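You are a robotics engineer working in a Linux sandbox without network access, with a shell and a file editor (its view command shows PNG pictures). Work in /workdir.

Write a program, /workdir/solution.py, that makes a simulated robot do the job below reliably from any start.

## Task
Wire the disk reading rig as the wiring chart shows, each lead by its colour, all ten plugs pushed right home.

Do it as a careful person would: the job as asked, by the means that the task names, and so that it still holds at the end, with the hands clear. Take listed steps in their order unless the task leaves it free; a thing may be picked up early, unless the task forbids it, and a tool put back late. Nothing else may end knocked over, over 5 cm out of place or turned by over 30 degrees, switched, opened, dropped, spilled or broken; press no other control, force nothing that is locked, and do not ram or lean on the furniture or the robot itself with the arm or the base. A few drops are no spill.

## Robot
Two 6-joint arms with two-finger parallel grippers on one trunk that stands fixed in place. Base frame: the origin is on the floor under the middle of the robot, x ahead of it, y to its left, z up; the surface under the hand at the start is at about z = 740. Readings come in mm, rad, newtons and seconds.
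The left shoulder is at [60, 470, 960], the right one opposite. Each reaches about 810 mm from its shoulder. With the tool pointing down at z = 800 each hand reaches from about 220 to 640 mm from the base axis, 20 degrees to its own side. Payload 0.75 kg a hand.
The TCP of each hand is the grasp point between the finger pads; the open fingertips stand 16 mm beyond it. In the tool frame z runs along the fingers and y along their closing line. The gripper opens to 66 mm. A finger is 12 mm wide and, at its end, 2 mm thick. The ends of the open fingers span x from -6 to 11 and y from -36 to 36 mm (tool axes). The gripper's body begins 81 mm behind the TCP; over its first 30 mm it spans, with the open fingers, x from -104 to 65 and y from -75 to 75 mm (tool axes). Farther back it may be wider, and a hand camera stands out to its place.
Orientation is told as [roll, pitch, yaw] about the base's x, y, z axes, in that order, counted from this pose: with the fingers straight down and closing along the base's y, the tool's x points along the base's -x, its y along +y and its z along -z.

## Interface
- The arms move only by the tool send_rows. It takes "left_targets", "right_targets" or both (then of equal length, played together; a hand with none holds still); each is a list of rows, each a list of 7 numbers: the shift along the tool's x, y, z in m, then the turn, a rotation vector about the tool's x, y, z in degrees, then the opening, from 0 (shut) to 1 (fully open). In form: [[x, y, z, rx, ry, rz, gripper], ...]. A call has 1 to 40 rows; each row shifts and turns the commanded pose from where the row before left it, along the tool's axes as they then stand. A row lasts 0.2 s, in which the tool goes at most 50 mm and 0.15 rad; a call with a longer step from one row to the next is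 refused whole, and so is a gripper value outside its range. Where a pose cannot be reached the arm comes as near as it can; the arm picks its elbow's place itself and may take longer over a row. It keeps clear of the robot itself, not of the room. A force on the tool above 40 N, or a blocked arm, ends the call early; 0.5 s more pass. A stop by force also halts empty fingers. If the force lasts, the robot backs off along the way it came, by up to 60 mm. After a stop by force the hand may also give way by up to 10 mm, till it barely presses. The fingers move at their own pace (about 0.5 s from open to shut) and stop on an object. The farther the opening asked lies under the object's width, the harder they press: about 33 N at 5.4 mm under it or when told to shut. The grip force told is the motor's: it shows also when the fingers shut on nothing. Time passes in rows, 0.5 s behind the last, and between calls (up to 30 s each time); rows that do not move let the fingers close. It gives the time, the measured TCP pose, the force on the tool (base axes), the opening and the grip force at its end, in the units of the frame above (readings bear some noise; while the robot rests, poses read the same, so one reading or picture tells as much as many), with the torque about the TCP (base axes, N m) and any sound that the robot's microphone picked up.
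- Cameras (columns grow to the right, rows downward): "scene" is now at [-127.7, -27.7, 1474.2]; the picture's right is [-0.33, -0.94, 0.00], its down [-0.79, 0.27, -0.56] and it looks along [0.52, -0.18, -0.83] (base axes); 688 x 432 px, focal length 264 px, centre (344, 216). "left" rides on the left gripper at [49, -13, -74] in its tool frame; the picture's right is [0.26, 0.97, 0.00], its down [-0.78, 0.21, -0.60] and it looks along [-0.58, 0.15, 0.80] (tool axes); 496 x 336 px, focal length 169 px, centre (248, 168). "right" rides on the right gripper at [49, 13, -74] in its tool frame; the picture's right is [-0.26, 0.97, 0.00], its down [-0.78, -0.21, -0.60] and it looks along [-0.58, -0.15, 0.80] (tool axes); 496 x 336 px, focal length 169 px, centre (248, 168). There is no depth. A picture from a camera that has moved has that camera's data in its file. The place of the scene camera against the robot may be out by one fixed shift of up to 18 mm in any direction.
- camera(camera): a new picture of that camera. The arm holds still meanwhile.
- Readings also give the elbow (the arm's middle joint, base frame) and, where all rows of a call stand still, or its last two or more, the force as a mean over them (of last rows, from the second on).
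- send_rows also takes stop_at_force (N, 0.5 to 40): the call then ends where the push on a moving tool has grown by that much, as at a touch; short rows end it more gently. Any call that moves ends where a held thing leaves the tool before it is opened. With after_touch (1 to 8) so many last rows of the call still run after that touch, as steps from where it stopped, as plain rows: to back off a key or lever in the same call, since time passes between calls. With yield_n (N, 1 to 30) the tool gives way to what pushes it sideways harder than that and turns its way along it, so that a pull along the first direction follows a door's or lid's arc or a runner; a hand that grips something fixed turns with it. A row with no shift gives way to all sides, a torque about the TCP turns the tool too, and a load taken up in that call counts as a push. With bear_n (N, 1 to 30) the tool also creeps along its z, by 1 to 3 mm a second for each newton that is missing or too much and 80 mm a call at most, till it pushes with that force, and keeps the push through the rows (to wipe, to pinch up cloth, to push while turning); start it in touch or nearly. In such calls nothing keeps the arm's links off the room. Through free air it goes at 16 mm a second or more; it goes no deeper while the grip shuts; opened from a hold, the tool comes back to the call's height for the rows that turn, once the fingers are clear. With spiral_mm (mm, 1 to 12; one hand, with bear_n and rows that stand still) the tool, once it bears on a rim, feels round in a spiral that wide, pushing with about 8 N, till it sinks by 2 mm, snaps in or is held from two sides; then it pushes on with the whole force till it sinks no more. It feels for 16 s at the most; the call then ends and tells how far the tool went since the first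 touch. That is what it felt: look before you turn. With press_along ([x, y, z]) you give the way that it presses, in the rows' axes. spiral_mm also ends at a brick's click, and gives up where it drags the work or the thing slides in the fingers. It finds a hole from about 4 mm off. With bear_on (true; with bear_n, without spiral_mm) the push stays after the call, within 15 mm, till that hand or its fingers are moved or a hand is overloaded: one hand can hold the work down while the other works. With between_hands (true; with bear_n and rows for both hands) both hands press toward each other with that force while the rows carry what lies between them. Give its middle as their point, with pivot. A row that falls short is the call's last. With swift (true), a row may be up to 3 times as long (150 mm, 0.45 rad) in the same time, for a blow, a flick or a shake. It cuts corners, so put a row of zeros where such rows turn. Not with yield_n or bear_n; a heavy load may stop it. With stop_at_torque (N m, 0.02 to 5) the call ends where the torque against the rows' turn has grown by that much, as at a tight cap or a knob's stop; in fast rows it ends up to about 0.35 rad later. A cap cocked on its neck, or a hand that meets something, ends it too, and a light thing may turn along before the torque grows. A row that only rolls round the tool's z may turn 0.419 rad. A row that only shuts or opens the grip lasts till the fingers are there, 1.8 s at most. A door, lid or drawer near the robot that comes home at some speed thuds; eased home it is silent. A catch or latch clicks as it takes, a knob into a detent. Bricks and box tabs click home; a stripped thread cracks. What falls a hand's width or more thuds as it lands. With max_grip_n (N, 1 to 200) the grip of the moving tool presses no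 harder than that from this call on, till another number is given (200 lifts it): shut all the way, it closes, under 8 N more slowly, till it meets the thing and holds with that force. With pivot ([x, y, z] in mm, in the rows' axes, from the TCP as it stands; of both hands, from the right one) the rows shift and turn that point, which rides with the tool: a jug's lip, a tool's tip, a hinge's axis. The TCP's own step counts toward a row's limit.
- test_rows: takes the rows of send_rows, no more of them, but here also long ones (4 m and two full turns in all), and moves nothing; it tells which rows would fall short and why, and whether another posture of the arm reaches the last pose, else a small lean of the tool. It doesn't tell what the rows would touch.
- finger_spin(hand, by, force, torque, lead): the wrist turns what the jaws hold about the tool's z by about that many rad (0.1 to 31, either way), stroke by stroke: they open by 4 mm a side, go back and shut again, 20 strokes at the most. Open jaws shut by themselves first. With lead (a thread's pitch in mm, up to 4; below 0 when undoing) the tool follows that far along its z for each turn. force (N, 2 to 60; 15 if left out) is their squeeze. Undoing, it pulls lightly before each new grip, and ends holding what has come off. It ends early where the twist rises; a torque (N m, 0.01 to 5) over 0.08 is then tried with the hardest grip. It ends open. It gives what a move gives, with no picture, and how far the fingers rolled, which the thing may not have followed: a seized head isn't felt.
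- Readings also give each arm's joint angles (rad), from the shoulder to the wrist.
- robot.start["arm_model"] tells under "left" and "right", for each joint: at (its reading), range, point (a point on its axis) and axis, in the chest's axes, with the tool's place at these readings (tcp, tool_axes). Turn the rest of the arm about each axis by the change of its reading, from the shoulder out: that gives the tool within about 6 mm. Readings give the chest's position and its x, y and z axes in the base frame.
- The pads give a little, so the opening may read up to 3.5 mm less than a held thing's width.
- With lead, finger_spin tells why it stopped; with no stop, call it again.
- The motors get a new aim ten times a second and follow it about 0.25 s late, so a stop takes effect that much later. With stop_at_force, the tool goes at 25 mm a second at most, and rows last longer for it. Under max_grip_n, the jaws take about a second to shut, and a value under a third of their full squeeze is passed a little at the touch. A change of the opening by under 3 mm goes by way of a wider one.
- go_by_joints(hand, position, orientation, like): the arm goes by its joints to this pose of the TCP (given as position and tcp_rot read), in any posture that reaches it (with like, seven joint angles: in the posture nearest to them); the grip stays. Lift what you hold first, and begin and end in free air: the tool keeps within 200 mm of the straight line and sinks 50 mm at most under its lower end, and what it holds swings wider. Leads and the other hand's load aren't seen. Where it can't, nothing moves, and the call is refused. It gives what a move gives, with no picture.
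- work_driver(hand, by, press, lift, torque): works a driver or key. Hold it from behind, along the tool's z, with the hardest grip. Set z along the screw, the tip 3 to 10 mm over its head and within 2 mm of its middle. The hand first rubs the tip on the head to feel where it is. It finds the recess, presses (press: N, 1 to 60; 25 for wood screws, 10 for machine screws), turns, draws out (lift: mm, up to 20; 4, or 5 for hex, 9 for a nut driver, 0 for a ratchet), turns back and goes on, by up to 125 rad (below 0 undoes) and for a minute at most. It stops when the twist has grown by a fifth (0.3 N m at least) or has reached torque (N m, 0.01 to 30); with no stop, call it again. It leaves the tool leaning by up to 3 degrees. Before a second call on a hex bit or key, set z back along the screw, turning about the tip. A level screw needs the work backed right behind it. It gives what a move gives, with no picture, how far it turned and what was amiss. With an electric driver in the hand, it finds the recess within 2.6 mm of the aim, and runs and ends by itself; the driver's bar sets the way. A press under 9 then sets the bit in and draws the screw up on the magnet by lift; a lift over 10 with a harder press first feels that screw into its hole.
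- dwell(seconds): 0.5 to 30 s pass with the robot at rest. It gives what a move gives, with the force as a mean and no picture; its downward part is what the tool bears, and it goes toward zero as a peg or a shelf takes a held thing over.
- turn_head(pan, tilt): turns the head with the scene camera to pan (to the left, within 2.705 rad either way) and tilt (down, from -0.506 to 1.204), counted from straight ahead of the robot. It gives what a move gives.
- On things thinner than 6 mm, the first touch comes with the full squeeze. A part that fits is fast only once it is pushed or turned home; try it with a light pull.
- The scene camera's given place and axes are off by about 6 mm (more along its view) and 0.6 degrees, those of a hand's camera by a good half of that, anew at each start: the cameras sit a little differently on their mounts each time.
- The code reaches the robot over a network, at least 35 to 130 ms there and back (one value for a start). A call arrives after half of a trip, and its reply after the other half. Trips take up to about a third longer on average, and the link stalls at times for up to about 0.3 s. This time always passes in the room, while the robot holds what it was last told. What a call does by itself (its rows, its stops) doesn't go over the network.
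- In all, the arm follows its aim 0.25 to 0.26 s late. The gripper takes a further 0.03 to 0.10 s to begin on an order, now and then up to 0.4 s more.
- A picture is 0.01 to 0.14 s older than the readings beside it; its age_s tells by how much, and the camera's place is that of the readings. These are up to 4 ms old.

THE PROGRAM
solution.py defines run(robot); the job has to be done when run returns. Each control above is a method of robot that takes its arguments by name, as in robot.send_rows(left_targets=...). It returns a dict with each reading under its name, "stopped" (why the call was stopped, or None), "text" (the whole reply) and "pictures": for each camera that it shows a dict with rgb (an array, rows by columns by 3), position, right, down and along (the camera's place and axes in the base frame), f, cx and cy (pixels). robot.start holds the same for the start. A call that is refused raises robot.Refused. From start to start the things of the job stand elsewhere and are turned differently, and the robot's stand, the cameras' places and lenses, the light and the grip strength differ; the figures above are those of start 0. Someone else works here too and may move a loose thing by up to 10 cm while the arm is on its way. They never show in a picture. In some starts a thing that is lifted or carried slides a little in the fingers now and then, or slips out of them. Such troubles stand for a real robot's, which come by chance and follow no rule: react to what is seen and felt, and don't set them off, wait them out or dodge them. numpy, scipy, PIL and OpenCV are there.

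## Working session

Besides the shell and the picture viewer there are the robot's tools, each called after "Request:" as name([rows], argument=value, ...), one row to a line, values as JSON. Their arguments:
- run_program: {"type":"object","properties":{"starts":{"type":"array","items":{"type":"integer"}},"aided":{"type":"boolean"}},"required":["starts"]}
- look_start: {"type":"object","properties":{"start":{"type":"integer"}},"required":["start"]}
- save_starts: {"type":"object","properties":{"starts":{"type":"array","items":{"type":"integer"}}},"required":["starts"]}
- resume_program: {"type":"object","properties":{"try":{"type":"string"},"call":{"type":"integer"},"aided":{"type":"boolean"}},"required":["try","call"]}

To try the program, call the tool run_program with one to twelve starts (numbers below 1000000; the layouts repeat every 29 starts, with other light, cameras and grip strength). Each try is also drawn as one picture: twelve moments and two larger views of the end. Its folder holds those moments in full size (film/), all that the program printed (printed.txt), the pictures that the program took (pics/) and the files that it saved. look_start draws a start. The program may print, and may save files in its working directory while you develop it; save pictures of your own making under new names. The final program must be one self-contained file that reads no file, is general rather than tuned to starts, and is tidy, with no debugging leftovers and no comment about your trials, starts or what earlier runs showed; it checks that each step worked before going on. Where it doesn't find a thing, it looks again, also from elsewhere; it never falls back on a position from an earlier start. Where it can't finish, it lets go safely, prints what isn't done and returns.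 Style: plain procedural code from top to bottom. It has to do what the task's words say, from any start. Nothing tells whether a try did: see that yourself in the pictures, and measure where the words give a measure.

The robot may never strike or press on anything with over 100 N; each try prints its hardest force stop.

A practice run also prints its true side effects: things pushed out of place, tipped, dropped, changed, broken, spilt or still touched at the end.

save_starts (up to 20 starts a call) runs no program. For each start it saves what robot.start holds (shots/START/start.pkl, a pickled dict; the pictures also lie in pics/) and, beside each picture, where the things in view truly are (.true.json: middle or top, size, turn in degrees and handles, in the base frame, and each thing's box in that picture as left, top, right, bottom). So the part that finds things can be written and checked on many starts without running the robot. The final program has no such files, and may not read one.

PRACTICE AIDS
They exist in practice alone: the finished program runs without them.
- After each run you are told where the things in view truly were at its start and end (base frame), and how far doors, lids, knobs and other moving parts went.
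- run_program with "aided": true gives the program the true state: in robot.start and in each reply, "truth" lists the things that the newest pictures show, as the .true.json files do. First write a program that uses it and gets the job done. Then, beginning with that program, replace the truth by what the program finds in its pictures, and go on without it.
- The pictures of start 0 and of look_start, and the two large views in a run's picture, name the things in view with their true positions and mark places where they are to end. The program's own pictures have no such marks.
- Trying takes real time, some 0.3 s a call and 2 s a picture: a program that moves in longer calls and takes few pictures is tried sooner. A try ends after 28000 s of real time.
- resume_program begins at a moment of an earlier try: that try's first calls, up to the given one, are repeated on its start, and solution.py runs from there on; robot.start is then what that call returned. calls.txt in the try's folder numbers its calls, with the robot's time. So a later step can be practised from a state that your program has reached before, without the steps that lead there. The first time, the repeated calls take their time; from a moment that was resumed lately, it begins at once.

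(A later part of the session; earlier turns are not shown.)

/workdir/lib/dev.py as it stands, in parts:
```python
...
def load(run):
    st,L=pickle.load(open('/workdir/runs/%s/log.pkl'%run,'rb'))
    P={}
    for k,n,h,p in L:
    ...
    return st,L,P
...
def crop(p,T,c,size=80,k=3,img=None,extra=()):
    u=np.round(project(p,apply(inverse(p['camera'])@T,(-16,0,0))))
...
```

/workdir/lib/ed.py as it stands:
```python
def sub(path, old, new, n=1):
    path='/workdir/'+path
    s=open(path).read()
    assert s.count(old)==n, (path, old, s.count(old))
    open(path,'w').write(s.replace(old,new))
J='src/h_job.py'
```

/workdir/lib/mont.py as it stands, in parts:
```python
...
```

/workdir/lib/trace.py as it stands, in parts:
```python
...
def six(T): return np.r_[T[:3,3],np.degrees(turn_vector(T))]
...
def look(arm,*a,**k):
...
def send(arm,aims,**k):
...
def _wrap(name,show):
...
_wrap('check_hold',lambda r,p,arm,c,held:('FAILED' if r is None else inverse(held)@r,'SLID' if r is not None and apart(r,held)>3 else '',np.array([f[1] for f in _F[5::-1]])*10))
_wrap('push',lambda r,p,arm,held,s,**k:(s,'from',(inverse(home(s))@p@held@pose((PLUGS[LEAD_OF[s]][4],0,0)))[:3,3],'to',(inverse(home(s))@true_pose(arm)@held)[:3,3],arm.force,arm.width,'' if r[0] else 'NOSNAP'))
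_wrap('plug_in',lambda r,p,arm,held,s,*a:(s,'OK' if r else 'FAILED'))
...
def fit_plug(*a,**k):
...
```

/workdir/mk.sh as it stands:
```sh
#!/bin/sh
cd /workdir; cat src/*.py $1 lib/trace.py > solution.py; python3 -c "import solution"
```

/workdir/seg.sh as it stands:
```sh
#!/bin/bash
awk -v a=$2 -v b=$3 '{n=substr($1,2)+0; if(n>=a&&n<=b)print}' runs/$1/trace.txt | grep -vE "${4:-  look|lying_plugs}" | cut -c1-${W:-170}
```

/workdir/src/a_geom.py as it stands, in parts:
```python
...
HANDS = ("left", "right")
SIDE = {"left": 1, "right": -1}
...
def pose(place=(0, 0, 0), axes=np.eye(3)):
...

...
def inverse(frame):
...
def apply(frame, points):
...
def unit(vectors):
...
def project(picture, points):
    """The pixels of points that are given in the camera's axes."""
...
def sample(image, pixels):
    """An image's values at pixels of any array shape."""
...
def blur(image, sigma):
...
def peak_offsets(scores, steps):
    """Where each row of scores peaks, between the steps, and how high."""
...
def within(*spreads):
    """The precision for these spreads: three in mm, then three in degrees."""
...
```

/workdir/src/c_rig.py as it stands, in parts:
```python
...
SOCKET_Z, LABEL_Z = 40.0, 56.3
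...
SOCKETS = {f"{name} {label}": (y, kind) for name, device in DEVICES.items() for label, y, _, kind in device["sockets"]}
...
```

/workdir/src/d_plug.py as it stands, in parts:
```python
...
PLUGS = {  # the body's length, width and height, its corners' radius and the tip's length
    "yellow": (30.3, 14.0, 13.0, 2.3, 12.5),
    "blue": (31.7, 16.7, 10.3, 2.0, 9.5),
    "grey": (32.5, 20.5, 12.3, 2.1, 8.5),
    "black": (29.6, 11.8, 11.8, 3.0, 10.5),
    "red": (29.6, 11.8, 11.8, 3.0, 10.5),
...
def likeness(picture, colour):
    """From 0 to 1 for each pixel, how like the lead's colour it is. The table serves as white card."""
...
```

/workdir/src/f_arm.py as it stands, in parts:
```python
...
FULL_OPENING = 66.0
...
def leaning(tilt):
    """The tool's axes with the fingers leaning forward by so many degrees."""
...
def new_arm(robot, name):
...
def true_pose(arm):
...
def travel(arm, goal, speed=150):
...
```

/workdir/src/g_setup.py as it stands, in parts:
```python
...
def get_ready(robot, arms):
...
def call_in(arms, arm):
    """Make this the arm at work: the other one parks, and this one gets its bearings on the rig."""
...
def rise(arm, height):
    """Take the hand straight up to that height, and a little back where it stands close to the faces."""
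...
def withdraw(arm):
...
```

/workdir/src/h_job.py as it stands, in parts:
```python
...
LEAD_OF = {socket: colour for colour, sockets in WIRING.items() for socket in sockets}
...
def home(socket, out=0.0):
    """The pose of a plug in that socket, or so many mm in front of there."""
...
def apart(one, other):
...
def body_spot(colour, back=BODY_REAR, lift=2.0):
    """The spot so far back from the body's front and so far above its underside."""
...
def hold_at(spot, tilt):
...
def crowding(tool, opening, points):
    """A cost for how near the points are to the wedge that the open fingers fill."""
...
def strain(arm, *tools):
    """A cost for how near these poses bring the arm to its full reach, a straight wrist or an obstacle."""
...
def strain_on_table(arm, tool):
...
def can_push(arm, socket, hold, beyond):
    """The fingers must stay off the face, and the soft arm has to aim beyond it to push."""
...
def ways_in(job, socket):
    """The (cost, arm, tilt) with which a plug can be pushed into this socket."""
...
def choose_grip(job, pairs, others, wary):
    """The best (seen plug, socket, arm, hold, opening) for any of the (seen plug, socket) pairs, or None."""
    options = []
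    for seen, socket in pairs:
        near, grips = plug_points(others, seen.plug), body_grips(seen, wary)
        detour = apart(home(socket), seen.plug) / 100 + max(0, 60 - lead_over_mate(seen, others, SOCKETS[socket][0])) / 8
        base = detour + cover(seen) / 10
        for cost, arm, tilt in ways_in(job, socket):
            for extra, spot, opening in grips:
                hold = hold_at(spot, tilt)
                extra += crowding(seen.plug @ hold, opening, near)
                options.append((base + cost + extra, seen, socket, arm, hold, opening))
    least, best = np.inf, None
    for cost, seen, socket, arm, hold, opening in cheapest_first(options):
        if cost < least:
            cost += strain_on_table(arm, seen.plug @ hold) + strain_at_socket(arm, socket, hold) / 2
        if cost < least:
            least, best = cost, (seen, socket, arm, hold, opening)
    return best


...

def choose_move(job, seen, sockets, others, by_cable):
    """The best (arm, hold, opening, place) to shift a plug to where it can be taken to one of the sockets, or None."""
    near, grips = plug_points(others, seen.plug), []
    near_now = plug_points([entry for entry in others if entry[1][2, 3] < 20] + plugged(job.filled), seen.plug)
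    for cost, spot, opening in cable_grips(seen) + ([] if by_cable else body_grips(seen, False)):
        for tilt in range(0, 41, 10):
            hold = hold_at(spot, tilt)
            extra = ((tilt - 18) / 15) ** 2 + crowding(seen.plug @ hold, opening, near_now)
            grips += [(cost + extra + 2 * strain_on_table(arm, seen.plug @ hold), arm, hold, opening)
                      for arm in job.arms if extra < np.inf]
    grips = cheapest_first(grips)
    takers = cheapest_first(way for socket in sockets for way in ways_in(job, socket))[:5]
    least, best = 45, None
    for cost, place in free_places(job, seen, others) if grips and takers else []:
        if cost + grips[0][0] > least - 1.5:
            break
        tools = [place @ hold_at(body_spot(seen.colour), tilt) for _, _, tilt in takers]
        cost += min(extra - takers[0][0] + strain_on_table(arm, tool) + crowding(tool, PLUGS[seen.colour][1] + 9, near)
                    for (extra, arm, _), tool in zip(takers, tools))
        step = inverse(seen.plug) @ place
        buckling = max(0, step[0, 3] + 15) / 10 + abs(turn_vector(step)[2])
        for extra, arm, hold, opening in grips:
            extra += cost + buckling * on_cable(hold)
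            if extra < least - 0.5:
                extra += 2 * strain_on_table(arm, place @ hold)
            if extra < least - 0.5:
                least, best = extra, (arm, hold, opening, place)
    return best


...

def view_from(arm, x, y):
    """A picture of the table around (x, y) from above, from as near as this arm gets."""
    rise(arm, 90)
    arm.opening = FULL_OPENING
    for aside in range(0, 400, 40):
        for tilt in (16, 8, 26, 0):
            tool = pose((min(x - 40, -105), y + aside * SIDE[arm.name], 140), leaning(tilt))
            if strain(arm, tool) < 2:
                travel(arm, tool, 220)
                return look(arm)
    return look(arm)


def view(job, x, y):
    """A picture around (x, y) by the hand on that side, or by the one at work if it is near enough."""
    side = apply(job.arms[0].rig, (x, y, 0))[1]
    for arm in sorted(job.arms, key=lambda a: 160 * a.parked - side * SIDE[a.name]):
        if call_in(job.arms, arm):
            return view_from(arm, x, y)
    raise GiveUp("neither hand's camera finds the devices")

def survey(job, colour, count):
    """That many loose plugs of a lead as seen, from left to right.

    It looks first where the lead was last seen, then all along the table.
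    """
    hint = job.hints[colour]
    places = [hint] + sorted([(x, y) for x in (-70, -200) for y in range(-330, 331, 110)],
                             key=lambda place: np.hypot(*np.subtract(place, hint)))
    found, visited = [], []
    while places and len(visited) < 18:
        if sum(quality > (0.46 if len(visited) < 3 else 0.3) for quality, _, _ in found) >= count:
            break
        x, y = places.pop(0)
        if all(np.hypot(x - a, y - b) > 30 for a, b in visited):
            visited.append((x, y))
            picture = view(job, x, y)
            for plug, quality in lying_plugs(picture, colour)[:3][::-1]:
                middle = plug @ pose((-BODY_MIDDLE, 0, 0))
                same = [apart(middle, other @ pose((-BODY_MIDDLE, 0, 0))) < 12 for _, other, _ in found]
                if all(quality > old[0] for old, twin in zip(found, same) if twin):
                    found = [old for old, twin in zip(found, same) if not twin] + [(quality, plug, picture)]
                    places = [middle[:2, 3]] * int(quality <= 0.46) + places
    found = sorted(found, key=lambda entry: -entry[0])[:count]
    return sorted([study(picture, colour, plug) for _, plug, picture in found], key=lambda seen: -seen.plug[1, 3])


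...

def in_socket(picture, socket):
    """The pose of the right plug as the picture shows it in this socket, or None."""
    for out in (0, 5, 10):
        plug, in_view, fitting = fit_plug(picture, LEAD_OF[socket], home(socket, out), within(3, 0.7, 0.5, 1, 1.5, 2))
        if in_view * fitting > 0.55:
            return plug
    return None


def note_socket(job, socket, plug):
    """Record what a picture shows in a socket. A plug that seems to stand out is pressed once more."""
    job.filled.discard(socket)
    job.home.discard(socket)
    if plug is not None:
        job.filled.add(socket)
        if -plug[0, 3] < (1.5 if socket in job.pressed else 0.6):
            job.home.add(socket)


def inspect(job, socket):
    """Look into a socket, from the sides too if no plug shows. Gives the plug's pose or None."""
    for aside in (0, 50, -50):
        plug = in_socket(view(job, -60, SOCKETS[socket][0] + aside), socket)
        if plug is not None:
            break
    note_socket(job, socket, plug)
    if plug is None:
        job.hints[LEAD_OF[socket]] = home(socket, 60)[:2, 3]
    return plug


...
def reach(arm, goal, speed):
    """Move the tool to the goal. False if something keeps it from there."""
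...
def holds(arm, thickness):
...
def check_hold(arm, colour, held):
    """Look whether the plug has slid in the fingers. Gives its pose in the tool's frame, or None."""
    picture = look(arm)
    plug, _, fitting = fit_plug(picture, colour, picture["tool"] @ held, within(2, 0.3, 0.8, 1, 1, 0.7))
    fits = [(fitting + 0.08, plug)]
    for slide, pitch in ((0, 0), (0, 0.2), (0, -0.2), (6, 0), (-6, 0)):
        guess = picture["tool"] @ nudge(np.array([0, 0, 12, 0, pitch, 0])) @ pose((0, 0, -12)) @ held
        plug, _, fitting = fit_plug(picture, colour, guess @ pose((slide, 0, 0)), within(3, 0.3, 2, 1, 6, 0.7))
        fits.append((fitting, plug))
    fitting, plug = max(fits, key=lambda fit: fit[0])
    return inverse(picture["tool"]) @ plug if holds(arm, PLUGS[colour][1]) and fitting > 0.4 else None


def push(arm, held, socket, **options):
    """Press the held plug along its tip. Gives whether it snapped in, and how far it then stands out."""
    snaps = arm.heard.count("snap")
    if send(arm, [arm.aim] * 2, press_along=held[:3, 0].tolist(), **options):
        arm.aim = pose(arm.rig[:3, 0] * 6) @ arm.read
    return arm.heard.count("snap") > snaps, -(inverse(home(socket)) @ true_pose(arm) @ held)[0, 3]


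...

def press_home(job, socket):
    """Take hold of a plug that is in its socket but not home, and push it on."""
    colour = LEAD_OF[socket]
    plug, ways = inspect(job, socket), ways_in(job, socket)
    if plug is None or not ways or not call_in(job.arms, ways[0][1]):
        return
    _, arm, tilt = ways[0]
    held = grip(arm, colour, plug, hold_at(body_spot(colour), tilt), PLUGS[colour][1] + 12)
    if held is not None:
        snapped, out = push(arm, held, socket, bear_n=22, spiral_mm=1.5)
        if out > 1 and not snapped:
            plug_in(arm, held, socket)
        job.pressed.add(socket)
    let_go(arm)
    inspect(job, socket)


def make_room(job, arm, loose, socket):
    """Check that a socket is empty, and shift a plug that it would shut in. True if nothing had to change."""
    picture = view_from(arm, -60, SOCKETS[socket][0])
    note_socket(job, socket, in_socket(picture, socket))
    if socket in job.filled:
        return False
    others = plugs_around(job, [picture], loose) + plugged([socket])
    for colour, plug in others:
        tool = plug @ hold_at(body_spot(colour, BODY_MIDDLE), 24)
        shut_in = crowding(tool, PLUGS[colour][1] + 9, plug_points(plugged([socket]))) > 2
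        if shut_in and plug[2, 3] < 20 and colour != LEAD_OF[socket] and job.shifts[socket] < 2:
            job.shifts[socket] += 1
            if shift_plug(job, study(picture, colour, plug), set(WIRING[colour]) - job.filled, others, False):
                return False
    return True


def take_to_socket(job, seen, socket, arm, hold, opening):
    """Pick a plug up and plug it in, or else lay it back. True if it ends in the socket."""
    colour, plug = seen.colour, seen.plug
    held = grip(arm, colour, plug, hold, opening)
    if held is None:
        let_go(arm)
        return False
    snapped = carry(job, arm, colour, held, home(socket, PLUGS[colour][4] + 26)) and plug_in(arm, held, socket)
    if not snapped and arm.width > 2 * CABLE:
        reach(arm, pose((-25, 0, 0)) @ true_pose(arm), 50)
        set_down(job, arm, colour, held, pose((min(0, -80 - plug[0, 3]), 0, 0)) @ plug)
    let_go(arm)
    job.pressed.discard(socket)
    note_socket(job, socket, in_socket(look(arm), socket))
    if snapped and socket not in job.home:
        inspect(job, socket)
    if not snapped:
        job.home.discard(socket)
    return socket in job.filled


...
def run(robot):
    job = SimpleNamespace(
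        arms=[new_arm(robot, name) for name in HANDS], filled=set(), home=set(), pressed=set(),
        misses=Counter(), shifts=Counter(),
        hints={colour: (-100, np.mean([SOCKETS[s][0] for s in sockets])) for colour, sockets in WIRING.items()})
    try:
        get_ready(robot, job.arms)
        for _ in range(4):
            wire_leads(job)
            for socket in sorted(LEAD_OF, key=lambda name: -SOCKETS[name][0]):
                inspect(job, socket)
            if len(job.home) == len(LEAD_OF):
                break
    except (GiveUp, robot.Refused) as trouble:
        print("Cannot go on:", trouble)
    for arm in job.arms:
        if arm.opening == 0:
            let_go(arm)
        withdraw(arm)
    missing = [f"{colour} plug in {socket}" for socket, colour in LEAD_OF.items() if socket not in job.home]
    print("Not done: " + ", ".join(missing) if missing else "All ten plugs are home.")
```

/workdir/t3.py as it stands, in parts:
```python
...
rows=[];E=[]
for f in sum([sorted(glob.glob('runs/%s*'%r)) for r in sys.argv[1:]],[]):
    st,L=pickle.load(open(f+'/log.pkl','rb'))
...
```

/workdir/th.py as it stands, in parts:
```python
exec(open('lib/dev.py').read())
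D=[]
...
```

View /workdir/v/a.png

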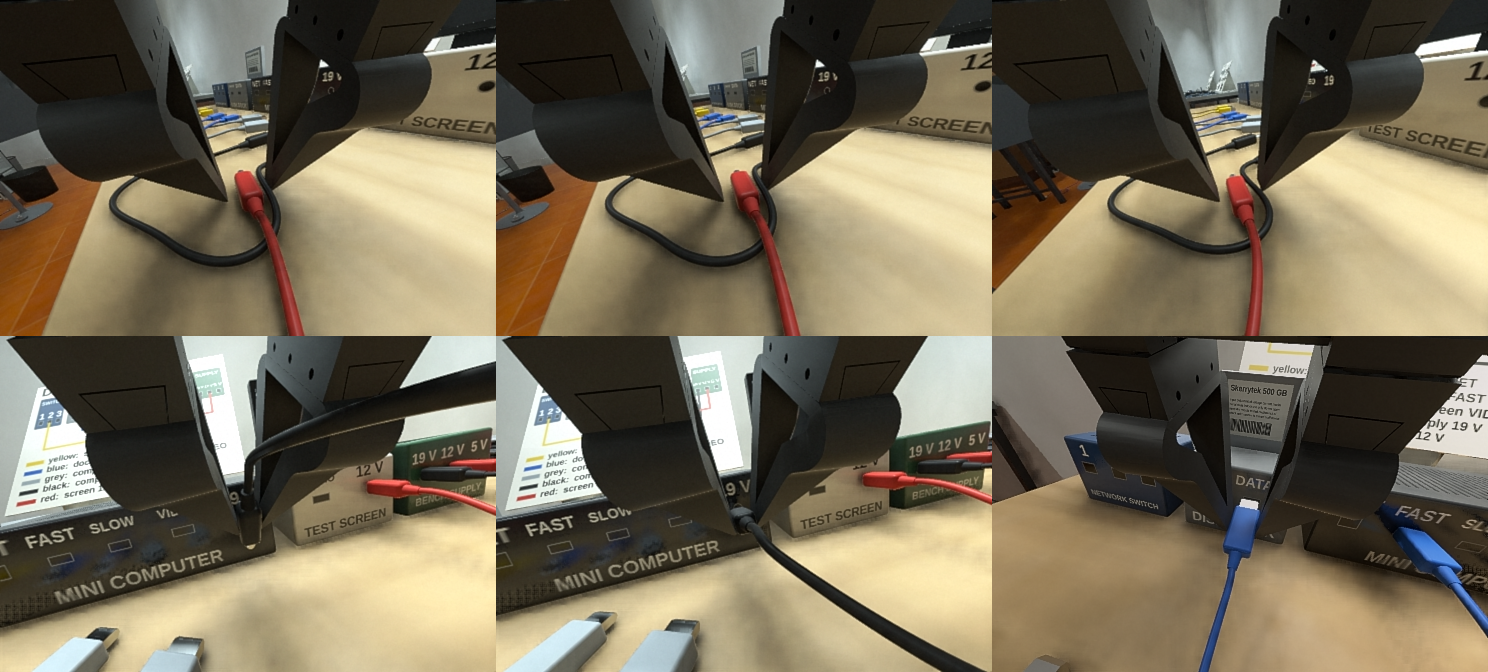

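```bash
cd /workdir && python3 - <<'EOF'
exec(open('lib/ed.py').read())
sub(J,'''def view_from(arm, x, y):
    """A picture of the table around (x, y) from above, from as near as this arm gets."""
    rise(arm, 90)
    arm.opening = FULL_OPENING
    for aside in range(0, 400, 40):
        for tilt in (16, 8, 26, 0):
            tool = pose((min(x - 40, -105), y + aside * SIDE[arm.name], 140), leaning(tilt))
            if strain(arm, tool) < 2:
                travel(arm, tool, 220)
                return look(arm)
    return look(arm)


def view(job, x, y):
    """A picture around (x, y) by the hand on that side, or by the one at work if it is near enough."""
    side = apply(job.arms[0].rig, (x, y, 0))[1]
    for arm in sorted(job.arms, key=lambda a: 160 * a.parked - side * SIDE[a.name]):
        if call_in(job.arms, arm):
            return view_from(arm, x, y)
''','''def view_from(arm, x, y, z):
    """A picture with the hand at that place, or as near to it as this arm gets."""
    rise(arm, 90)
    arm.opening = FULL_OPENING
    for aside in range(0, 400, 20):
        for tilt in (16, 8, 26, 0, 34):
            tool = pose((x - min(aside, 40), y + aside * SIDE[arm.name], z), leaning(tilt))
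            if strain(arm, tool) < 2:
                travel(arm, tool, 180)
                return look(arm)
    return look(arm)


def view(job, x, y, z):
    """A picture from that place by the hand on that side, or by the one at work if it is near enough."""
    side = apply(job.arms[0].rig, (x, y, z))[1]
    for arm in sorted(job.arms, key=lambda a: 160 * a.parked - side * SIDE[a.name]):
        if call_in(job.arms, arm):
            return view_from(arm, x, y, z)
''')
sub(J,'picture = view(job, x, y)','picture = view(job, min(x - 40, -105), y, 140)')
sub(J,'view_from(arm, -60, SOCKETS[socket][0])','view_from(arm, -105, SOCKETS[socket][0], 140)')
sub(J,'view(job, -60, SOCKETS[socket][0] + aside)','view(job, -55, SOCKETS[socket][0] + aside, 98)')
sub(J,'for aside in (0, 50, -50):','for aside in (0, 35, -35):')
sub(J,'''    for out in (0, 5, 10):
        plug, in_view, fitting = fit_plug(picture, LEAD_OF[socket], home(socket, out), within(3, 0.7, 0.5, 1, 1.5, 2))
''','''    play = within(3, 0.7, 0.4, 1, 1.3, 2)
    for out in (1.2, 5, 10):
        plug, in_view, fitting = fit_plug(picture, LEAD_OF[socket], home(socket, out), play, (4, 2.5, 2, 2))
''')
sub(J,'''    """Record what a picture shows in a socket. A plug that seems to stand out is pressed once more."""''','''    """Record what a picture shows in a socket. A plug is home while it stays about as deep as it has been seen."""''')
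sub(J,'''        if -plug[0, 3] < (1.5 if socket in job.pressed else 0.6):
            job.home.add(socket)
''','''        job.least_depth[socket] = max(job.least_depth[socket], min(plug[0, 3], 1.0) - 1.2)
        if plug[0, 3] > job.least_depth[socket]:
            job.home.add(socket)
''')
sub(J,'        job.pressed.add(socket)\n','        job.least_depth[socket] = -1.5\n')
sub(J,'    job.pressed.discard(socket)\n','    job.least_depth[socket] = -0.9\n')
sub(J,'home=set(), pressed=set(),\n        misses','home=set(),\n        least_depth=dict.fromkeys(LEAD_OF, 0.0), misses')
sub(J,'fitting > 0.4 else None','fitting > 0.3 else None')
s=open(J).read()
a=s.index('def push(');b=s.index('def press_home')
s=s[:a]+'''def off_socket(arm, held, socket):
    """Where the end of the held plug's tip stands from the mouth of the socket."""
    return apply(inverse(home(socket)) @ true_pose(arm) @ held, (PLUGS[LEAD_OF[socket]][4], 0, 0))


def push(arm, held, **options):
    """Press the held plug along its tip, feeling for the hole. True if it is heard to snap in."""
    snaps = arm.heard.count("snap")
    if send(arm, [arm.aim] * 2, press_along=held[:3, 0].tolist(), **options):
        arm.aim = pose(arm.rig[:3, 0] * 6) @ arm.read
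    return arm.heard.count("snap") > snaps


def plug_in(arm, held, socket):
    """From in front of its socket, push the held plug in till it snaps home.

    It comes up in steps that all go forward, since joints that turn back stick. A push drifts away from
    the arm's own side, so it begins a little toward that side.
    """
    colour = LEAD_OF[socket]
    width, tip = PLUGS[colour][1], PLUGS[colour][4]
    for aside, level, slack in ((0.5, -0.2, 1.2), (0.8, 0.5, 1.6), (1.0, -1.0, 2.5), (0.3, 1.2, 4.0)):
        for gap in (22, 14, 9, 5, 1.5):
            goal = pose((0, aside * SIDE[arm.name] - 0.2, level)) @ home(socket, tip + gap)
            if not reach(arm, goal @ inverse(held), 50):
                return False
            if gap == 14:
                held = check_hold(arm, colour, held)
                if held is None or not can_push(arm, socket, inverse(held), 2):
                    return False
        if abs(off_socket(arm, held, socket) - (goal - home(socket))[:3, 3])[1:].max() > slack:
            continue
        snapped = push(arm, held, bear_n=18, spiral_mm=4)
        depth, *across = off_socket(arm, held, socket)
        if not snapped and holds(arm, width) and depth > 4 and np.hypot(*across) < 4:
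            snapped = push(arm, held, bear_n=24, spiral_mm=2)
        if snapped or not holds(arm, width):
            return snapped
        travel(arm, pose((-35, 0, 0)) @ true_pose(arm), 50)
    return False


'''+s[b:]
open(J,'w').write(s)
sub(J,'''        snapped, out = push(arm, held, socket, bear_n=22, spiral_mm=1.5)
        if out > 1 and not snapped:
''','''        if not push(arm, held, bear_n=22, spiral_mm=1.5) and off_socket(arm, held, socket)[0] < PLUGS[colour][4] - 1:
''')
# handover margin and a flatter hold when wary
sub(J,'''        tools = [place @ hold_at(body_spot(seen.colour), tilt) for _, _, tilt in takers]
        cost += min(extra - takers[0][0] + strain_on_table(arm, tool) + crowding(tool, PLUGS[seen.colour][1] + 9, near)
                    for (extra, arm, _), tool in zip(takers, tools))
''','''        cost += min(extra + retaking(arm, tilt, seen, place, near) for extra, arm, tilt in takers) - takers[0][0]
''')
sub(J,'''def choose_move(''','''def retaking(arm, tilt, seen, place, near):
    """A cost for taking a plug up from a new place, from which its cable may pull it some way back."""
    hold = hold_at(body_spot(seen.colour), tilt)
    sprung = pose(place[:3, 3] + 20 * unit((seen.plug - place)[:3, 3]), seen.plug[:3, :3])
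    return (strain_on_table(arm, place @ hold) + min(4, strain(arm, sprung @ hold))
            + crowding(place @ hold, PLUGS[seen.colour][1] + 9, near))


def choose_move(''')
sub(J,'''                extra += crowding(seen.plug @ hold, opening, near)
''','''                extra += crowding(seen.plug @ hold, opening, near) + wary * max(0, 33 - tilt) / 8
''')
s=open('lib/trace.py').read().split('\n')
for i,l in enumerate(s):
    if l.startswith("_wrap('push'"): s[i]="def _ps(r,p,arm,held,**k):\n    s=min(LEAD_OF,key=lambda s:apart(home(s),p@held))\n    return (s,'from',(inverse(home(s))@p@held@pose((PLUGS[LEAD_OF[s]][4],0,0)))[:3,3],'to',(inverse(home(s))@true_pose(arm)@held)[:3,3],arm.force,arm.width,arm,'' if r else 'NOSNAP')\n_wrap('push',_ps)"
open('lib/trace.py','w').write('\n'.join(s))
EOF
W=200 ./seg.sh 011_start17 177 200 'lying|look'; python3 t2.py 9 3 18 && ./mk.sh
```

```text
[177 265s]   REPLY the right tool went since the first touch: [5.6, -1.0, -2.6] | stopped in row 2 (right hand): sank
[177 265s] push computer VIDEO from [-1.9 -0.3 -0.5] to [-2.6 0.2 -3.7] [-1.7 -2.4 1.6] 19.90 NOSNAP
[178 270s]   REPLY the right tool went since the first touch: [7.7, 0.1, -0.8] | heard: snap | stopped in row 2 (right hand): the force on the tool passed its limit at 40 N (the readings are from afte
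[178 270s] push computer VIDEO from [ 5.9 0.3 -4.1] to [ 4.6 0.6 -5.4] [3.8 4.3 5.8] 20.00 
[178 270s] plug_in computer VIDEO OK
[181 273s] in_socket computer VIDEO [-1.5 -0.1 -0.1 -0.4 -0.4 -0.7] (1.00, 0.98)
[183 275s] in_socket computer VIDEO [-1.7 0. 0.2 0.2 -0.5 -0.1] (1.00, 1.00)
[185 276s] in_socket computer VIDEO [-1.8 0.1 0.2 0.1 -0.6 -0.2] (1.00, 1.00)
[194 287s] settle  [1. 1.1 3.1] -> [-0.6 -0.6 -1. ]
[195 288s] grip grey [ 0.6 0. 1.1 0. -0.3 0. ] width 20.10 (1.00, 0.93) q [ 1.2 -0.4 0.9]
[196 306s]   REPLY the right tool went since the first touch: [4.6, 0.1, -1.4]
[196 306s] push computer VIDEO from [ 5.1 -1. 1.1] to [2.5 0.1 3.7] [-12.3 -2.4 0.9] 19.90 NOSNAP
[200 310s] in_socket computer VIDEO [ 0.3 0. 0.2 0.2 -0.3 0.8] (1.00, 1.00)
[200 310s] press_home REPRESS computer VIDEO True
9 R27:0+0 R18:0+0 R24:0+0 R24:0+0 MOVE(grey [-33.  38. -23.]>('l', '20/15', '[-90. -22.   0.]') 14s) R27:0+0 L30:1+0 L21:0+0 L21:0+0 L15:0+0 L15:1+0 40s
3 R21:0+0 R27:0+0 R27:0+0 R24:0+0 MOVE(grey [-44.   6.  -9.]>('l', '20/15', '[-70. -39.   0.]') 7s) R27:0+0 L21:0+0 L21:0+0 L18:0+0 L21:0+0 L15:0+0 32s
18 R21:0+0 R27:0+0 R27:0+0 R48:0+0 MOVE(grey [-91. -34. -25.]>('l', '20/15', '[-135. -109.    0.]') 30s) L27:0+0 R27:0+0 L21:0+0 L21:0+0 L15:0+0 L18:0+0 51s
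```

```bash
cd /workdir && python3 - <<'EOF'
exec(open('lib/ed.py').read())
sub(J,'''def push(arm, held, **options):
    """Press the held plug along its tip, feeling for the hole. True if it is heard to snap in."""''','''def push(arm, held, rows, **options):
    """Press the held plug along its tip. True if it is heard to snap in."""''')
sub(J,'[arm.aim] * 2, press_along','[arm.aim] * rows, press_along')
sub(J,'push(arm, held, bear_n=18, spiral_mm=4)','push(arm, held, 2, bear_n=18, spiral_mm=4)')
sub(J,'push(arm, held, bear_n=24, spiral_mm=2)','push(arm, held, 12, bear_n=18)')
sub(J,'push(arm, held, bear_n=22, spiral_mm=1.5)','push(arm, held, 12, bear_n=14)')
sub(J,'ways_in(job, socket))[:5]','ways_in(job, socket))[:5:2]')
EOF
cat > e.py <<'EOF'


def run(robot):
    job = SimpleNamespace(
        arms=[new_arm(robot, name) for name in HANDS], filled=set(), home=set(),
        least_depth=dict.fromkeys(LEAD_OF, -0.9), misses=Counter(), shifts=Counter(), hints={})
    get_ready(robot, job.arms)
    for socket in sorted(LEAD_OF, key=lambda name: -SOCKETS[name][0]):
        inspect(job, socket)
    for socket in sorted(LEAD_OF, key=lambda name: SOCKETS[name][0]):
        press_home(job, socket)
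    for socket in sorted(LEAD_OF, key=lambda name: -SOCKETS[name][0]):
        inspect(job, socket)
    for arm in job.arms: withdraw(arm)
EOF
./mk.sh e.py; tail -n 3 runs/011_start11/calls.txt | cut -c1-100
```

```text
359 543.7 s camera
360 545.1 s send_rows
361 548.0 s send_rows
```

Request:
resume_program(try="011_start11", call=360)

```text
start 11: the program crashed; ended at 545 s after 0 calls; force stops 0; side effects: none; picture: runs/012_start11/film.png
truly, at the start (base frame, mm): yellow network lead middle [260.0, 215.0, 743.0]; yellow network plug middle [363.0, 185.0, 746.0], turned -120.0 degrees; yellow network plug middle [337.0, 140.0, 746.0], turned -120.0 degrees; blue data lead middle [297.0, 68.0, 743.0]; blue data plug middle [402.0, 62.0, 745.0], turned -108.0 degrees; blue data plug middle [387.0, 12.0, 745.0], turned -108.0 degrees; grey video lead middle [347.0, -141.0, 744.0]; grey video plug middle [425.0, -71.0, 746.0], turned -63.0 degrees; grey video plug middle [449.0, -117.0, 746.0], turned -63.0 degrees; black power lead middle [348.0, -189.0, 744.0]; black power plug middle [451.0, -169.0, 746.0], turned -94.0 degrees; black power plug middle [449.0, -223.0, 746.0], turned -94.0 degrees; red power lead middle [340.0, -352.0, 743.0]; red power plug middle [427.0, -293.0, 746.0], turned -70.0 degrees; red power plug middle [445.0, -342.0, 746.0], turned -70.0 degrees
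truly, at the end (base frame, mm): yellow network lead middle [395.0, 121.0, 766.0]; yellow network plug middle [488.0, 218.0, 780.0], turned -90.0 degrees; yellow network plug middle [488.0, 21.0, 780.0], turned -92.0 degrees; blue data lead middle [386.0, 38.0, 766.0]; blue data plug middle [485.0, 94.0, 780.0], turned -90.0 degrees; blue data plug middle [485.0, -18.0, 780.0], turned -90.0 degrees; grey video lead middle [386.0, -161.0, 765.0]; grey video plug middle [485.0, -101.0, 780.0], turned -90.0 degrees; grey video plug middle [486.0, -218.0, 780.0], turned -90.0 degrees; black power lead middle [409.0, -247.0, 772.0]; black power plug middle [484.0, -148.0, 780.0], turned -88.0 degrees; black power plug middle [487.0, -328.0, 780.0], turned -90.0 degrees; red power lead middle [387.0, -315.0, 761.0]; red power plug middle [487.0, -268.0, 780.0], turned -90.0 degrees; red power plug middle [487.0, -362.0, 780.0], turned -90.0 degrees; pink t-shirt middle [377.0, -756.0, 768.0], its own corners (two of the hem, then the upper outer ends) [[314.0, -738.0, 742.0], [343.0, -825.0, 742.0], [373.0, -852.0, 741.0], [333.0, -673.0, 741.0]], the middle of its top edge [477.0, -776.0, 742.0], 20% lying open
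Traceback (most recent call last):
  File "solution.py", line 1580, in run
    try: _run(_Proxy(robot))
         ~~~~^^^^^^^^^^^^^^^
  File "solution.py", line 1491, in run
    arms=[new_arm(robot, name) for name in HANDS], filled=set(), home=set(),
          ~~~~~~~^^^^^^^^^^^^^
  File "solution.py", line 640, in new_arm
    arm.mount = inverse(arm.read) @ given_camera(robot.start["pictures"][name])
                                                 ~~~~~~~~~~~~~~~~~~~~~~~^^^^^^
KeyError: 'left'
```

```bash
cd /workdir && python3 - <<'EOF'
s=open('e.py').read()
s=s.replace('def run(robot):\n','def run(robot):\n    robot.start["pictures"]={n:robot.camera(camera=n)["pictures"][n] for n in HANDS}\n').replace('    get_ready(','    for arm in job.arms: arm.aim=arm.read\n    get_ready(')
open('e.py','w').write(s)
EOF
./mk.sh e.py
```

```text
(no output)
```

Request:
resume_program(try="011_start11", call=360)

```text
start 11: the program crashed; ended at 607 s after 50 calls; force stops 0; side effects: rig red lead b is still touched; picture: runs/013_start11/film.png
truly, at the start (base frame, mm): yellow network lead middle [260.0, 215.0, 743.0]; yellow network plug middle [363.0, 185.0, 746.0], turned -120.0 degrees; yellow network plug middle [337.0, 140.0, 746.0], turned -120.0 degrees; blue data lead middle [297.0, 68.0, 743.0]; blue data plug middle [402.0, 62.0, 745.0], turned -108.0 degrees; blue data plug middle [387.0, 12.0, 745.0], turned -108.0 degrees; grey video lead middle [347.0, -141.0, 744.0]; grey video plug middle [425.0, -71.0, 746.0], turned -63.0 degrees; grey video plug middle [449.0, -117.0, 746.0], turned -63.0 degrees; black power lead middle [348.0, -189.0, 744.0]; black power plug middle [451.0, -169.0, 746.0], turned -94.0 degrees;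 black power plug middle [449.0, -223.0, 746.0], turned -94.0 degrees; red power lead middle [340.0, -352.0, 743.0]; red power plug middle [427.0, -293.0, 746.0], turned -70.0 degrees; red power plug middle [445.0, -342.0, 746.0], turned -70.0 degrees
truly, at the end (base frame, mm): yellow network lead middle [395.0, 121.0, 766.0]; yellow network plug middle [488.0, 218.0, 780.0], turned -90.0 degrees; yellow network plug middle [488.0, 21.0, 780.0], turned -92.0 degrees; blue data lead middle [386.0, 38.0, 766.0]; blue data plug middle [485.0, 94.0, 780.0], turned -90.0 degrees; blue data plug middle [485.0, -18.0, 780.0], turned -90.0 degrees; grey video lead middle [386.0, -161.0, 765.0]; grey video plug middle [485.0, -101.0, 780.0], turned -90.0 degrees; grey video plug middle [486.0, -218.0, 780.0], turned -90.0 degrees; black power lead middle [409.0, -247.0, 772.0]; black power plug middle [484.0, -148.0, 780.0], turned -88.0 degrees; black power plug middle [487.0, -328.0, 780.0], turned -90.0 degrees; red power lead middle [387.0, -315.0, 759.0]; red power plug middle [487.0, -268.0, 780.0], turned -90.0 degrees; red power plug middle [487.0, -362.0, 779.0], turned -90.0 degrees; pink t-shirt middle [377.0, -756.0, 768.0], its own corners (two of the hem, then the upper outer ends) [[314.0, -738.0, 742.0], [343.0, -825.0, 742.0], [373.0, -852.0, 741.0], [333.0, -673.0, 741.0]], the middle of its top edge [477.0, -776.0, 742.0], 20% lying open
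Traceback (most recent call last):
  File "solution.py", line 1582, in run
    try: _run(_Proxy(robot))
         ~~~~^^^^^^^^^^^^^^^
  File "solution.py", line 1499, in run
    press_home(job, socket)
    ~~~~~~~~~~^^^^^^^^^^^^^
  File "solution.py", line 1549, in g
    r=f(*a,**k);t=show(r,pre,*a,**k)
  File "solution.py", line 1377, in press_home
    if not push(arm, held, 12, bear_n=14) and off_socket(arm, held, socket)[0] < PLUGS[colour][4] - 1:
           ~~~~^^^^^^^^^^^^^^^^^^^^^^^^^^
  File "solution.py", line 1549, in g
    r=f(*a,**k);t=show(r,pre,*a,**k)
                  ~~~~^^^^^^^^^^^^^^
TypeError: _ps() takes 4 positional arguments but 5 were given
```

```bash
cd /workdir; W=130 ./seg.sh 013_start11 0 999 'look|settle|grip|REPRESS|fit_mount'
```

```text
[14 563s] find_rig [503. -57. 740. 0. 0. 0.] 0.70
[18 569s] in_socket switch 2 [ 0.8 -0.3 0.2 -0.2 -0.2 -0.3] (1.00, 0.99)
[20 571s] in_socket dock DATA [ 0.7 -0.1 -0.1 0.1 0.3 -0.5] (1.00, 0.98)
[22 573s] in_socket computer NET [ 1.6 0. 0.4 -0.4 -0.5 -2.1] (1.00, 0.99)
[24 575s] in_socket computer FAST [ 0. 0.1 0.1 -0.1 0.1 -0.7] (1.00, 0.84)
[30 586s] in_socket computer VIDEO [ 0.1 -0. 0.2 -0.1 -0. -0.4] (1.00, 0.98)
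[32 588s] in_socket computer 19 V [-0.8 0. -0.1 0. 0.3 3. ] (1.00, 0.84)
[34 589s] in_socket screen VIDEO [ 0.5 0.6 0.2 -0.2 -0.1 0.3] (1.00, 0.77)
[36 591s] in_socket screen 12 V [ 0.5 0. -0.1 -0.2 0.1 -0.3] (1.00, 0.98)
[38 592s] in_socket supply 19 V [ 0.4 0.6 -0.1 0. 0.2 0.8] (1.00, 0.84)
[40 594s] in_socket supply 12 V [ 0.8 -0. 0. 0.1 0.1 -0.3] (1.00, 0.98)
[42 595s] in_socket supply 12 V [ 0.8 -0. -0. 0. 0.1 -0.5] (1.00, 0.96)
[50 607s] real 77 cpu 15
```

```bash
cd /workdir && sed -i 's/def _ps(r,p,arm,held,\*\*k)/def _ps(r,p,arm,held,*a,**k)/' lib/trace.py && cat > t.py <<'EOF'
exec(open('lib/dev.py').read())
S='computer 19 V';ims=[];lk=[]
for run,ns in (('013_start11',(32,)),('011_start11',(96,193)),('011_start18',(283,))):
  st,L,P=load(run)
  for n in ns:
    p=P[n];T=in_socket(p,S);print(n,p['camera'][:3,3],six(inverse(home(S))@T))
    g=(255*(p['rgb']/255)**0.5*1.5).clip(0,255).astype(np.uint8)
    ims.append(crop(p,T,'black',56,6,img=g));lk.append(crop(p,T,'black',56,6,img=np.repeat((255*likeness(p,'black')).astype(np.uint8)[...,None],3,2)))
cv2.imwrite('v/a.png',np.vstack([np.hstack(ims),np.hstack(lk)]))
EOF
python3 t.py
```

```text
32 [-119.47  -73.37  152.23] [-0.79  0.04 -0.08  0.04  0.32  3.02]
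96 [-115.49  -72.25  145.36] [ 0.62 -0.11 -0.03  0.04  0.17  0.18]
193 [-109.83  -26.14  152.04] [-1.74 -0.87 -0.07 -0.2   0.81  2.37]
283 [-141.64  -68.8   113.77] [ 1.79 -0.24 -0.11 -0.15  0.2  -1.83]
```

View /workdir/v/a.png

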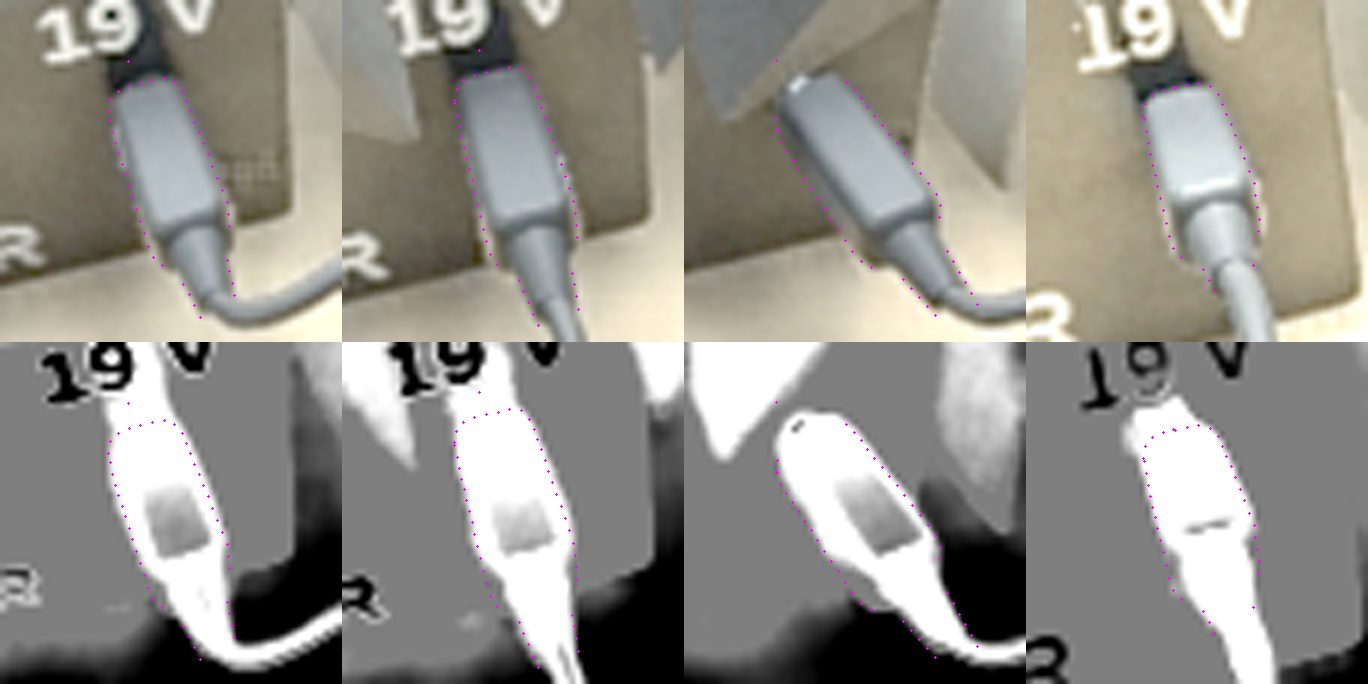

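```bash
cd /workdir && cat > th.py <<'EOF'
exec(open('lib/dev.py').read())
def edges(picture,s,plug):
    length,width,height,r,_=PLUGS[LEAD_OF[s]]
    img=blur(picture['rgb'],0.6);out=[]
    base=pose((-plug[0,3],0,SOCKET_Z-plug[2,3]))@plug
    steps=np.arange(-5,3.1,0.25)
    for x0,ys in ((-0.3*r,np.linspace(-2.5,2.5,5)),(-length+0.3*r,np.linspace(-width/2+r,width/2-r,7))):
        def prof(d): return sample(img,project(picture,apply(inverse(picture['camera'])@base,[[(x0+x+d,y,height/2-0.3*r) for y in ys] for x in steps]))).mean(1)
        d=prof(0.6)-prof(-0.6)
        sc=np.linalg.norm(d,axis=1) if x0>-5 else d.sum(1)
        o,h=peak_offsets(sc[None],steps);out.append(o[0])
    return out
D=[]
for f in sum([sorted(glob.glob('runs/%s*'%r)) for r in sys.argv[1:]],[]):
    st,L,P=load(f[5:])
    todo=[(p[0][0],p[0][1]) for k,n,n0,p in L if k=='f:in_socket' and p[1] is not None]
    if f.endswith('011_start11'): todo+=[(193,'computer 19 V')]
    for n,s in todo:
        pic=P[n];T=in_socket(pic,s)
        if T is not None: D.append((f[5:],n,s,[T[0,3]]+edges(pic,s,T),pic['camera'][2,3]<172))
X=np.array([d[3] for d in D]);C=np.array([d[4] for d in D])
mad=lambda A:1.48*np.median(abs(A-np.median(A,0)),0)
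for s in LEAD_OF:
    m=np.array([d[2]==s for d in D]);print('%-15s'%s,(m&C).sum(),np.median(X[m&C],0),mad(X[m&C]),'far',np.median(X[m&~C],0),mad(X[m&~C]))
    for d in D:
        if d[2]==s and d[4] and abs(d[3]-np.median(X[m&C],0)).max()>0.9: print('      ',d[:2],np.array(d[3]))
EOF
python3 th.py 010 011 013
```

```text
screen 12 V     10 [0.57 0.44 0.58] [0.16 0.09 0.28] far [0.37 0.5  0.67] [0.2  0.1  0.14]
supply 12 V     11 [0.8  0.55 0.66] [0.06 0.15 0.19] far [0.74 0.73 0.43] [0.27 0.14 0.2 ]
computer 19 V   11 [0.66 0.46 0.55] [0.66 0.31 0.88] far [0.24 0.45 0.25] [0.37 0.16 0.77]
       ('010_start18', 222) [ 1.96  0.58 -0.53]
       ('011_start11', 193) [-1.74 -0.86 -1.23]
       ('011_start18', 283) [ 1.79  0.83 -0.21]
       ('013_start11', 32) [-0.79 -1.48 -1.19]
supply 19 V     9 [0.43 0.4  0.68] [0.21 0.34 0.2 ] far [0.37 0.39 0.74] [0.29 0.32 0.19]
computer VIDEO  10 [ 0.06  0.06 -0.64] [0.34 0.36 1.06] far [-0.37 -0.24 -0.4 ] [0.43 0.96 1.04]
       ('010_start9', 155) [0.4  0.39 1.18]
       ('011_start11', 193) [0.04 0.17 0.29]
       ('011_start17', 181) [-1.59 -1.59 -2.57]
       ('011_start9', 210) [-0.19  0.22  0.29]
screen VIDEO    9 [0.49 0.33 0.57] [0.74 0.16 0.44] far [0.76 0.53 0.9 ] [0.29 0.2  0.34]
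       ('011_start16', 127) [ 1.26  0.3  -0.52]
dock DATA       10 [0.66 0.27 0.17] [0.2 0.1 0.2] far [0.71 0.33 0.22] [0.21 0.12 0.32]
computer FAST   10 [ 0.24  0.09 -0.19] [0.32 0.21 0.73] far [ 2.7   0.32 -0.11] [0.76 0.27 0.33]
       ('011_start16', 263) [-0.55 -0.6  -1.3 ]
switch 2        10 [0.74 0.84 0.8 ] [0.18 0.13 0.22] far [0.85 1.   0.89] [0.32 0.26 0.12]
computer NET    10 [1.57 0.65 0.55] [0.3  0.15 0.49] far [1.99 0.87 0.47] [0.34 0.23 0.15]
```

```bash
cd /workdir && python3 - <<'EOF'
exec(open('lib/ed.py').read())
sub(J,'''def in_socket(''','''def front_edge(picture, colour, plug):
    """How far ahead of where this pose has it the body's top ends in the picture."""
    _, _, height, radius, _ = PLUGS[colour]
    steps = np.arange(-5.5, 3.6, 0.25)
    top = [[(x - 0.3 * radius, y, height / 2 - 0.3 * radius) for y in np.linspace(-2.5, 2.5, 5)] for x in steps]
    tones = sample(blur(picture["rgb"], 0.6), project(picture, apply(inverse(picture["camera"]) @ plug, top))).mean(1)
    return peak_offsets(np.linalg.norm(tones[4:] - tones[:-4], axis=1)[None], steps[2:-2])[0][0]


def in_socket(''')
sub(J,'''        if in_view * fitting > 0.55:
            return plug
''','''        if in_view * fitting > 0.55:
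            seated = pose((0, plug[1, 3], SOCKET_Z), plug[:3, :3])
            return pose((min(front_edge(picture, LEAD_OF[socket], seated), plug[0, 3] + 0.8), 0, 0)) @ seated
''')
sub(J,'min(plug[0, 3], 1.0) - 1.2','min(plug[0, 3], 0.7) - 1')
sub(J,'job.least_depth[socket] = -1.5','job.least_depth[socket] = -1.2')
sub(J,'job.least_depth[socket] = -0.9','job.least_depth[socket] = -0.7')
EOF
./mk.sh e.py
```

```text
(no output)
```

Request:
resume_program(try="011_start11", call=360)

```text
start 11: the program ran to its end; ended at 822 s after 224 calls; force stops 1, the hardest at 40 N; side effects: none; picture: runs/014_start11/film.png
truly, at the start (base frame, mm): yellow network lead middle [260.0, 215.0, 743.0]; yellow network plug middle [363.0, 185.0, 746.0], turned -120.0 degrees; yellow network plug middle [337.0, 140.0, 746.0], turned -120.0 degrees; blue data lead middle [297.0, 68.0, 743.0]; blue data plug middle [402.0, 62.0, 745.0], turned -108.0 degrees; blue data plug middle [387.0, 12.0, 745.0], turned -108.0 degrees; grey video lead middle [347.0, -141.0, 744.0]; grey video plug middle [425.0, -71.0, 746.0], turned -63.0 degrees; grey video plug middle [449.0, -117.0, 746.0], turned -63.0 degrees; black power lead middle [348.0, -189.0, 744.0]; black power plug middle [451.0, -169.0, 746.0], turned -94.0 degrees; black power plug middle [449.0, -223.0, 746.0], turned -94.0 degrees; red power lead middle [340.0, -352.0, 743.0]; red power plug middle [427.0, -293.0, 746.0], turned -70.0 degrees; red power plug middle [445.0, -342.0, 746.0], turned -70.0 degrees
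truly, at the end (base frame, mm): yellow network lead middle [395.0, 121.0, 766.0]; yellow network plug middle [488.0, 218.0, 780.0], turned -91.0 degrees; yellow network plug middle [488.0, 21.0, 780.0], turned -92.0 degrees; blue data lead middle [386.0, 39.0, 766.0]; blue data plug middle [485.0, 94.0, 780.0], turned -90.0 degrees; blue data plug middle [485.0, -17.0, 780.0], turned -90.0 degrees; grey video lead middle [386.0, -160.0, 765.0]; grey video plug middle [486.0, -101.0, 780.0], turned -90.0 degrees; grey video plug middle [486.0, -218.0, 780.0], turned -90.0 degrees; black power lead middle [409.0, -247.0, 770.0]; black power plug middle [486.0, -148.0, 780.0], turned -86.0 degrees; black power plug middle [487.0, -328.0, 779.0], turned -90.0 degrees; red power lead middle [387.0, -315.0, 760.0]; red power plug middle [487.0, -268.0, 780.0], turned -90.0 degrees; red power plug middle [487.0, -362.0, 779.0], turned -90.0 degrees
```

```bash
cd /workdir; W=110 ./seg.sh 014_start11 41 999 'look|settle|grip|REPRESS|fit_mount' | sed -E 's/(in_socket [^[]*\[ ?[^ ]*).*/\1/'
```

```text
[42 596s] in_socket supply 12 V [ 0.6
[50 607s] push supply 12 V from [11.5 -0.5 -0.1] to [ 1.5 0.1 -2.3] [-24. -2. 14.9] 10.80 R NOSNAP
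[54 612s] in_socket supply 12 V [-0.1
[56 613s] in_socket supply 19 V [ 0.4
[64 625s] push supply 19 V from [10.2 0.7 -0.9] to [ 0.2 0.3 -3.6] [-20.1 -3.8 13.6] 10.80 R NOSNAP
[68 629s] in_socket supply 19 V [-0.9
[70 631s] in_socket screen 12 V [ 0.5
[79 643s] push screen 12 V from [11.2 0. 0.5] to [1. 0.2 0.1] [-21.3 -2.3 3.4] 10.80 R NOSNAP
[83 648s] in_socket screen 12 V [ 0.4
[85 649s] in_socket screen VIDEO [ 0.2
[94 662s] push screen VIDEO from [6.1 1.1 0.5] to [-1.8 0.7 0.8] [-23.7 -8.7 0.1] 19.80 R NOSNAP
[95 663s]   REPLY heard: pop
[98 666s] check_hold [ 2.7 -0.1 -1.6 0.1 2.3 0.3] SLID [8.8 8.7 8.6 8.7 8.8 6.7]
[102 673s]   REPLY the right tool went since the first touch: [6.6, -0.5, -1.0] | heard: snap | stopped in row
[102 673s] push screen VIDEO from [-1. -0. 0.5] to [ 0.4 -0.1 -1. ] [-2. -1.2 3.7] 19.80 R 
[102 673s] plug_in screen VIDEO OK
[106 678s] in_socket screen VIDEO [ 0.1
[108 680s] in_socket computer 19 V [-1.2
[116 691s] push computer 19 V from [ 9.5 -0.8 -1.7] to [ 1.9 0.4 -2.6] [-18.2 -6.2 13.7] 10.80 R NOSNAP
[121 696s] in_socket computer 19 V [-0.7
[123 698s] in_socket computer VIDEO [ 0.3
[133 711s] push computer VIDEO from [ 7.8 -0.1 0.6] to [-0.1 0.5 0.4] [-23.5 -14.2 3.7] 19.80 R NOSNAP
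[137 716s] in_socket computer VIDEO [ 0.6
[139 718s] in_socket computer FAST [ 0.
[147 728s]   REPLY stopped in row 12 (right hand): the force on the tool passed its limit at 40 N (the reading
[147 728s] push computer FAST from [8.8 0.8 0.4] to [ 0.1 1. -0.7] [-0.7 -0.5 6.5] 16.00 R NOSNAP
[151 732s] in_socket computer FAST [-0.1
[153 734s] in_socket computer NET [ 0.6
[165 748s] in_socket computer NET [ 0.5
[171 758s] in_socket dock DATA [ 0.4
[180 771s] push dock DATA from [10.1 -0.6 0.3] to [ 1.2 -1.2 -0.5] [-25.2 19.8 10.7] 15.80 L NOSNAP
[184 775s] in_socket dock DATA [-0.2
[186 777s] in_socket switch 2 [ 0.8
[194 788s] push switch 2 from [12.9 0.1 0.4] to [ 1.2 -0.9 -2. ] [-22.3 9. 12.5] 12.80 L NOSNAP
[198 792s] in_socket switch 2 [ 0.8
[200 794s] in_socket switch 2 [ 1.1
[202 796s] in_socket dock DATA [ 0.3
[204 798s] in_socket computer NET [ 1.
[205 799s]   FORCE L [-7.5 12. -0.1]
[206 799s] in_socket computer FAST [-0.
[212 810s] in_socket computer VIDEO [ 0.6
[214 812s] in_socket computer 19 V [-0.9
[216 813s] in_socket screen VIDEO [ 0.2
[218 815s] in_socket screen 12 V [ 0.6
[220 816s] in_socket supply 19 V [-0.5
[222 818s] in_socket supply 12 V [-0.2
[224 822s] real 352 cpu 35
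```

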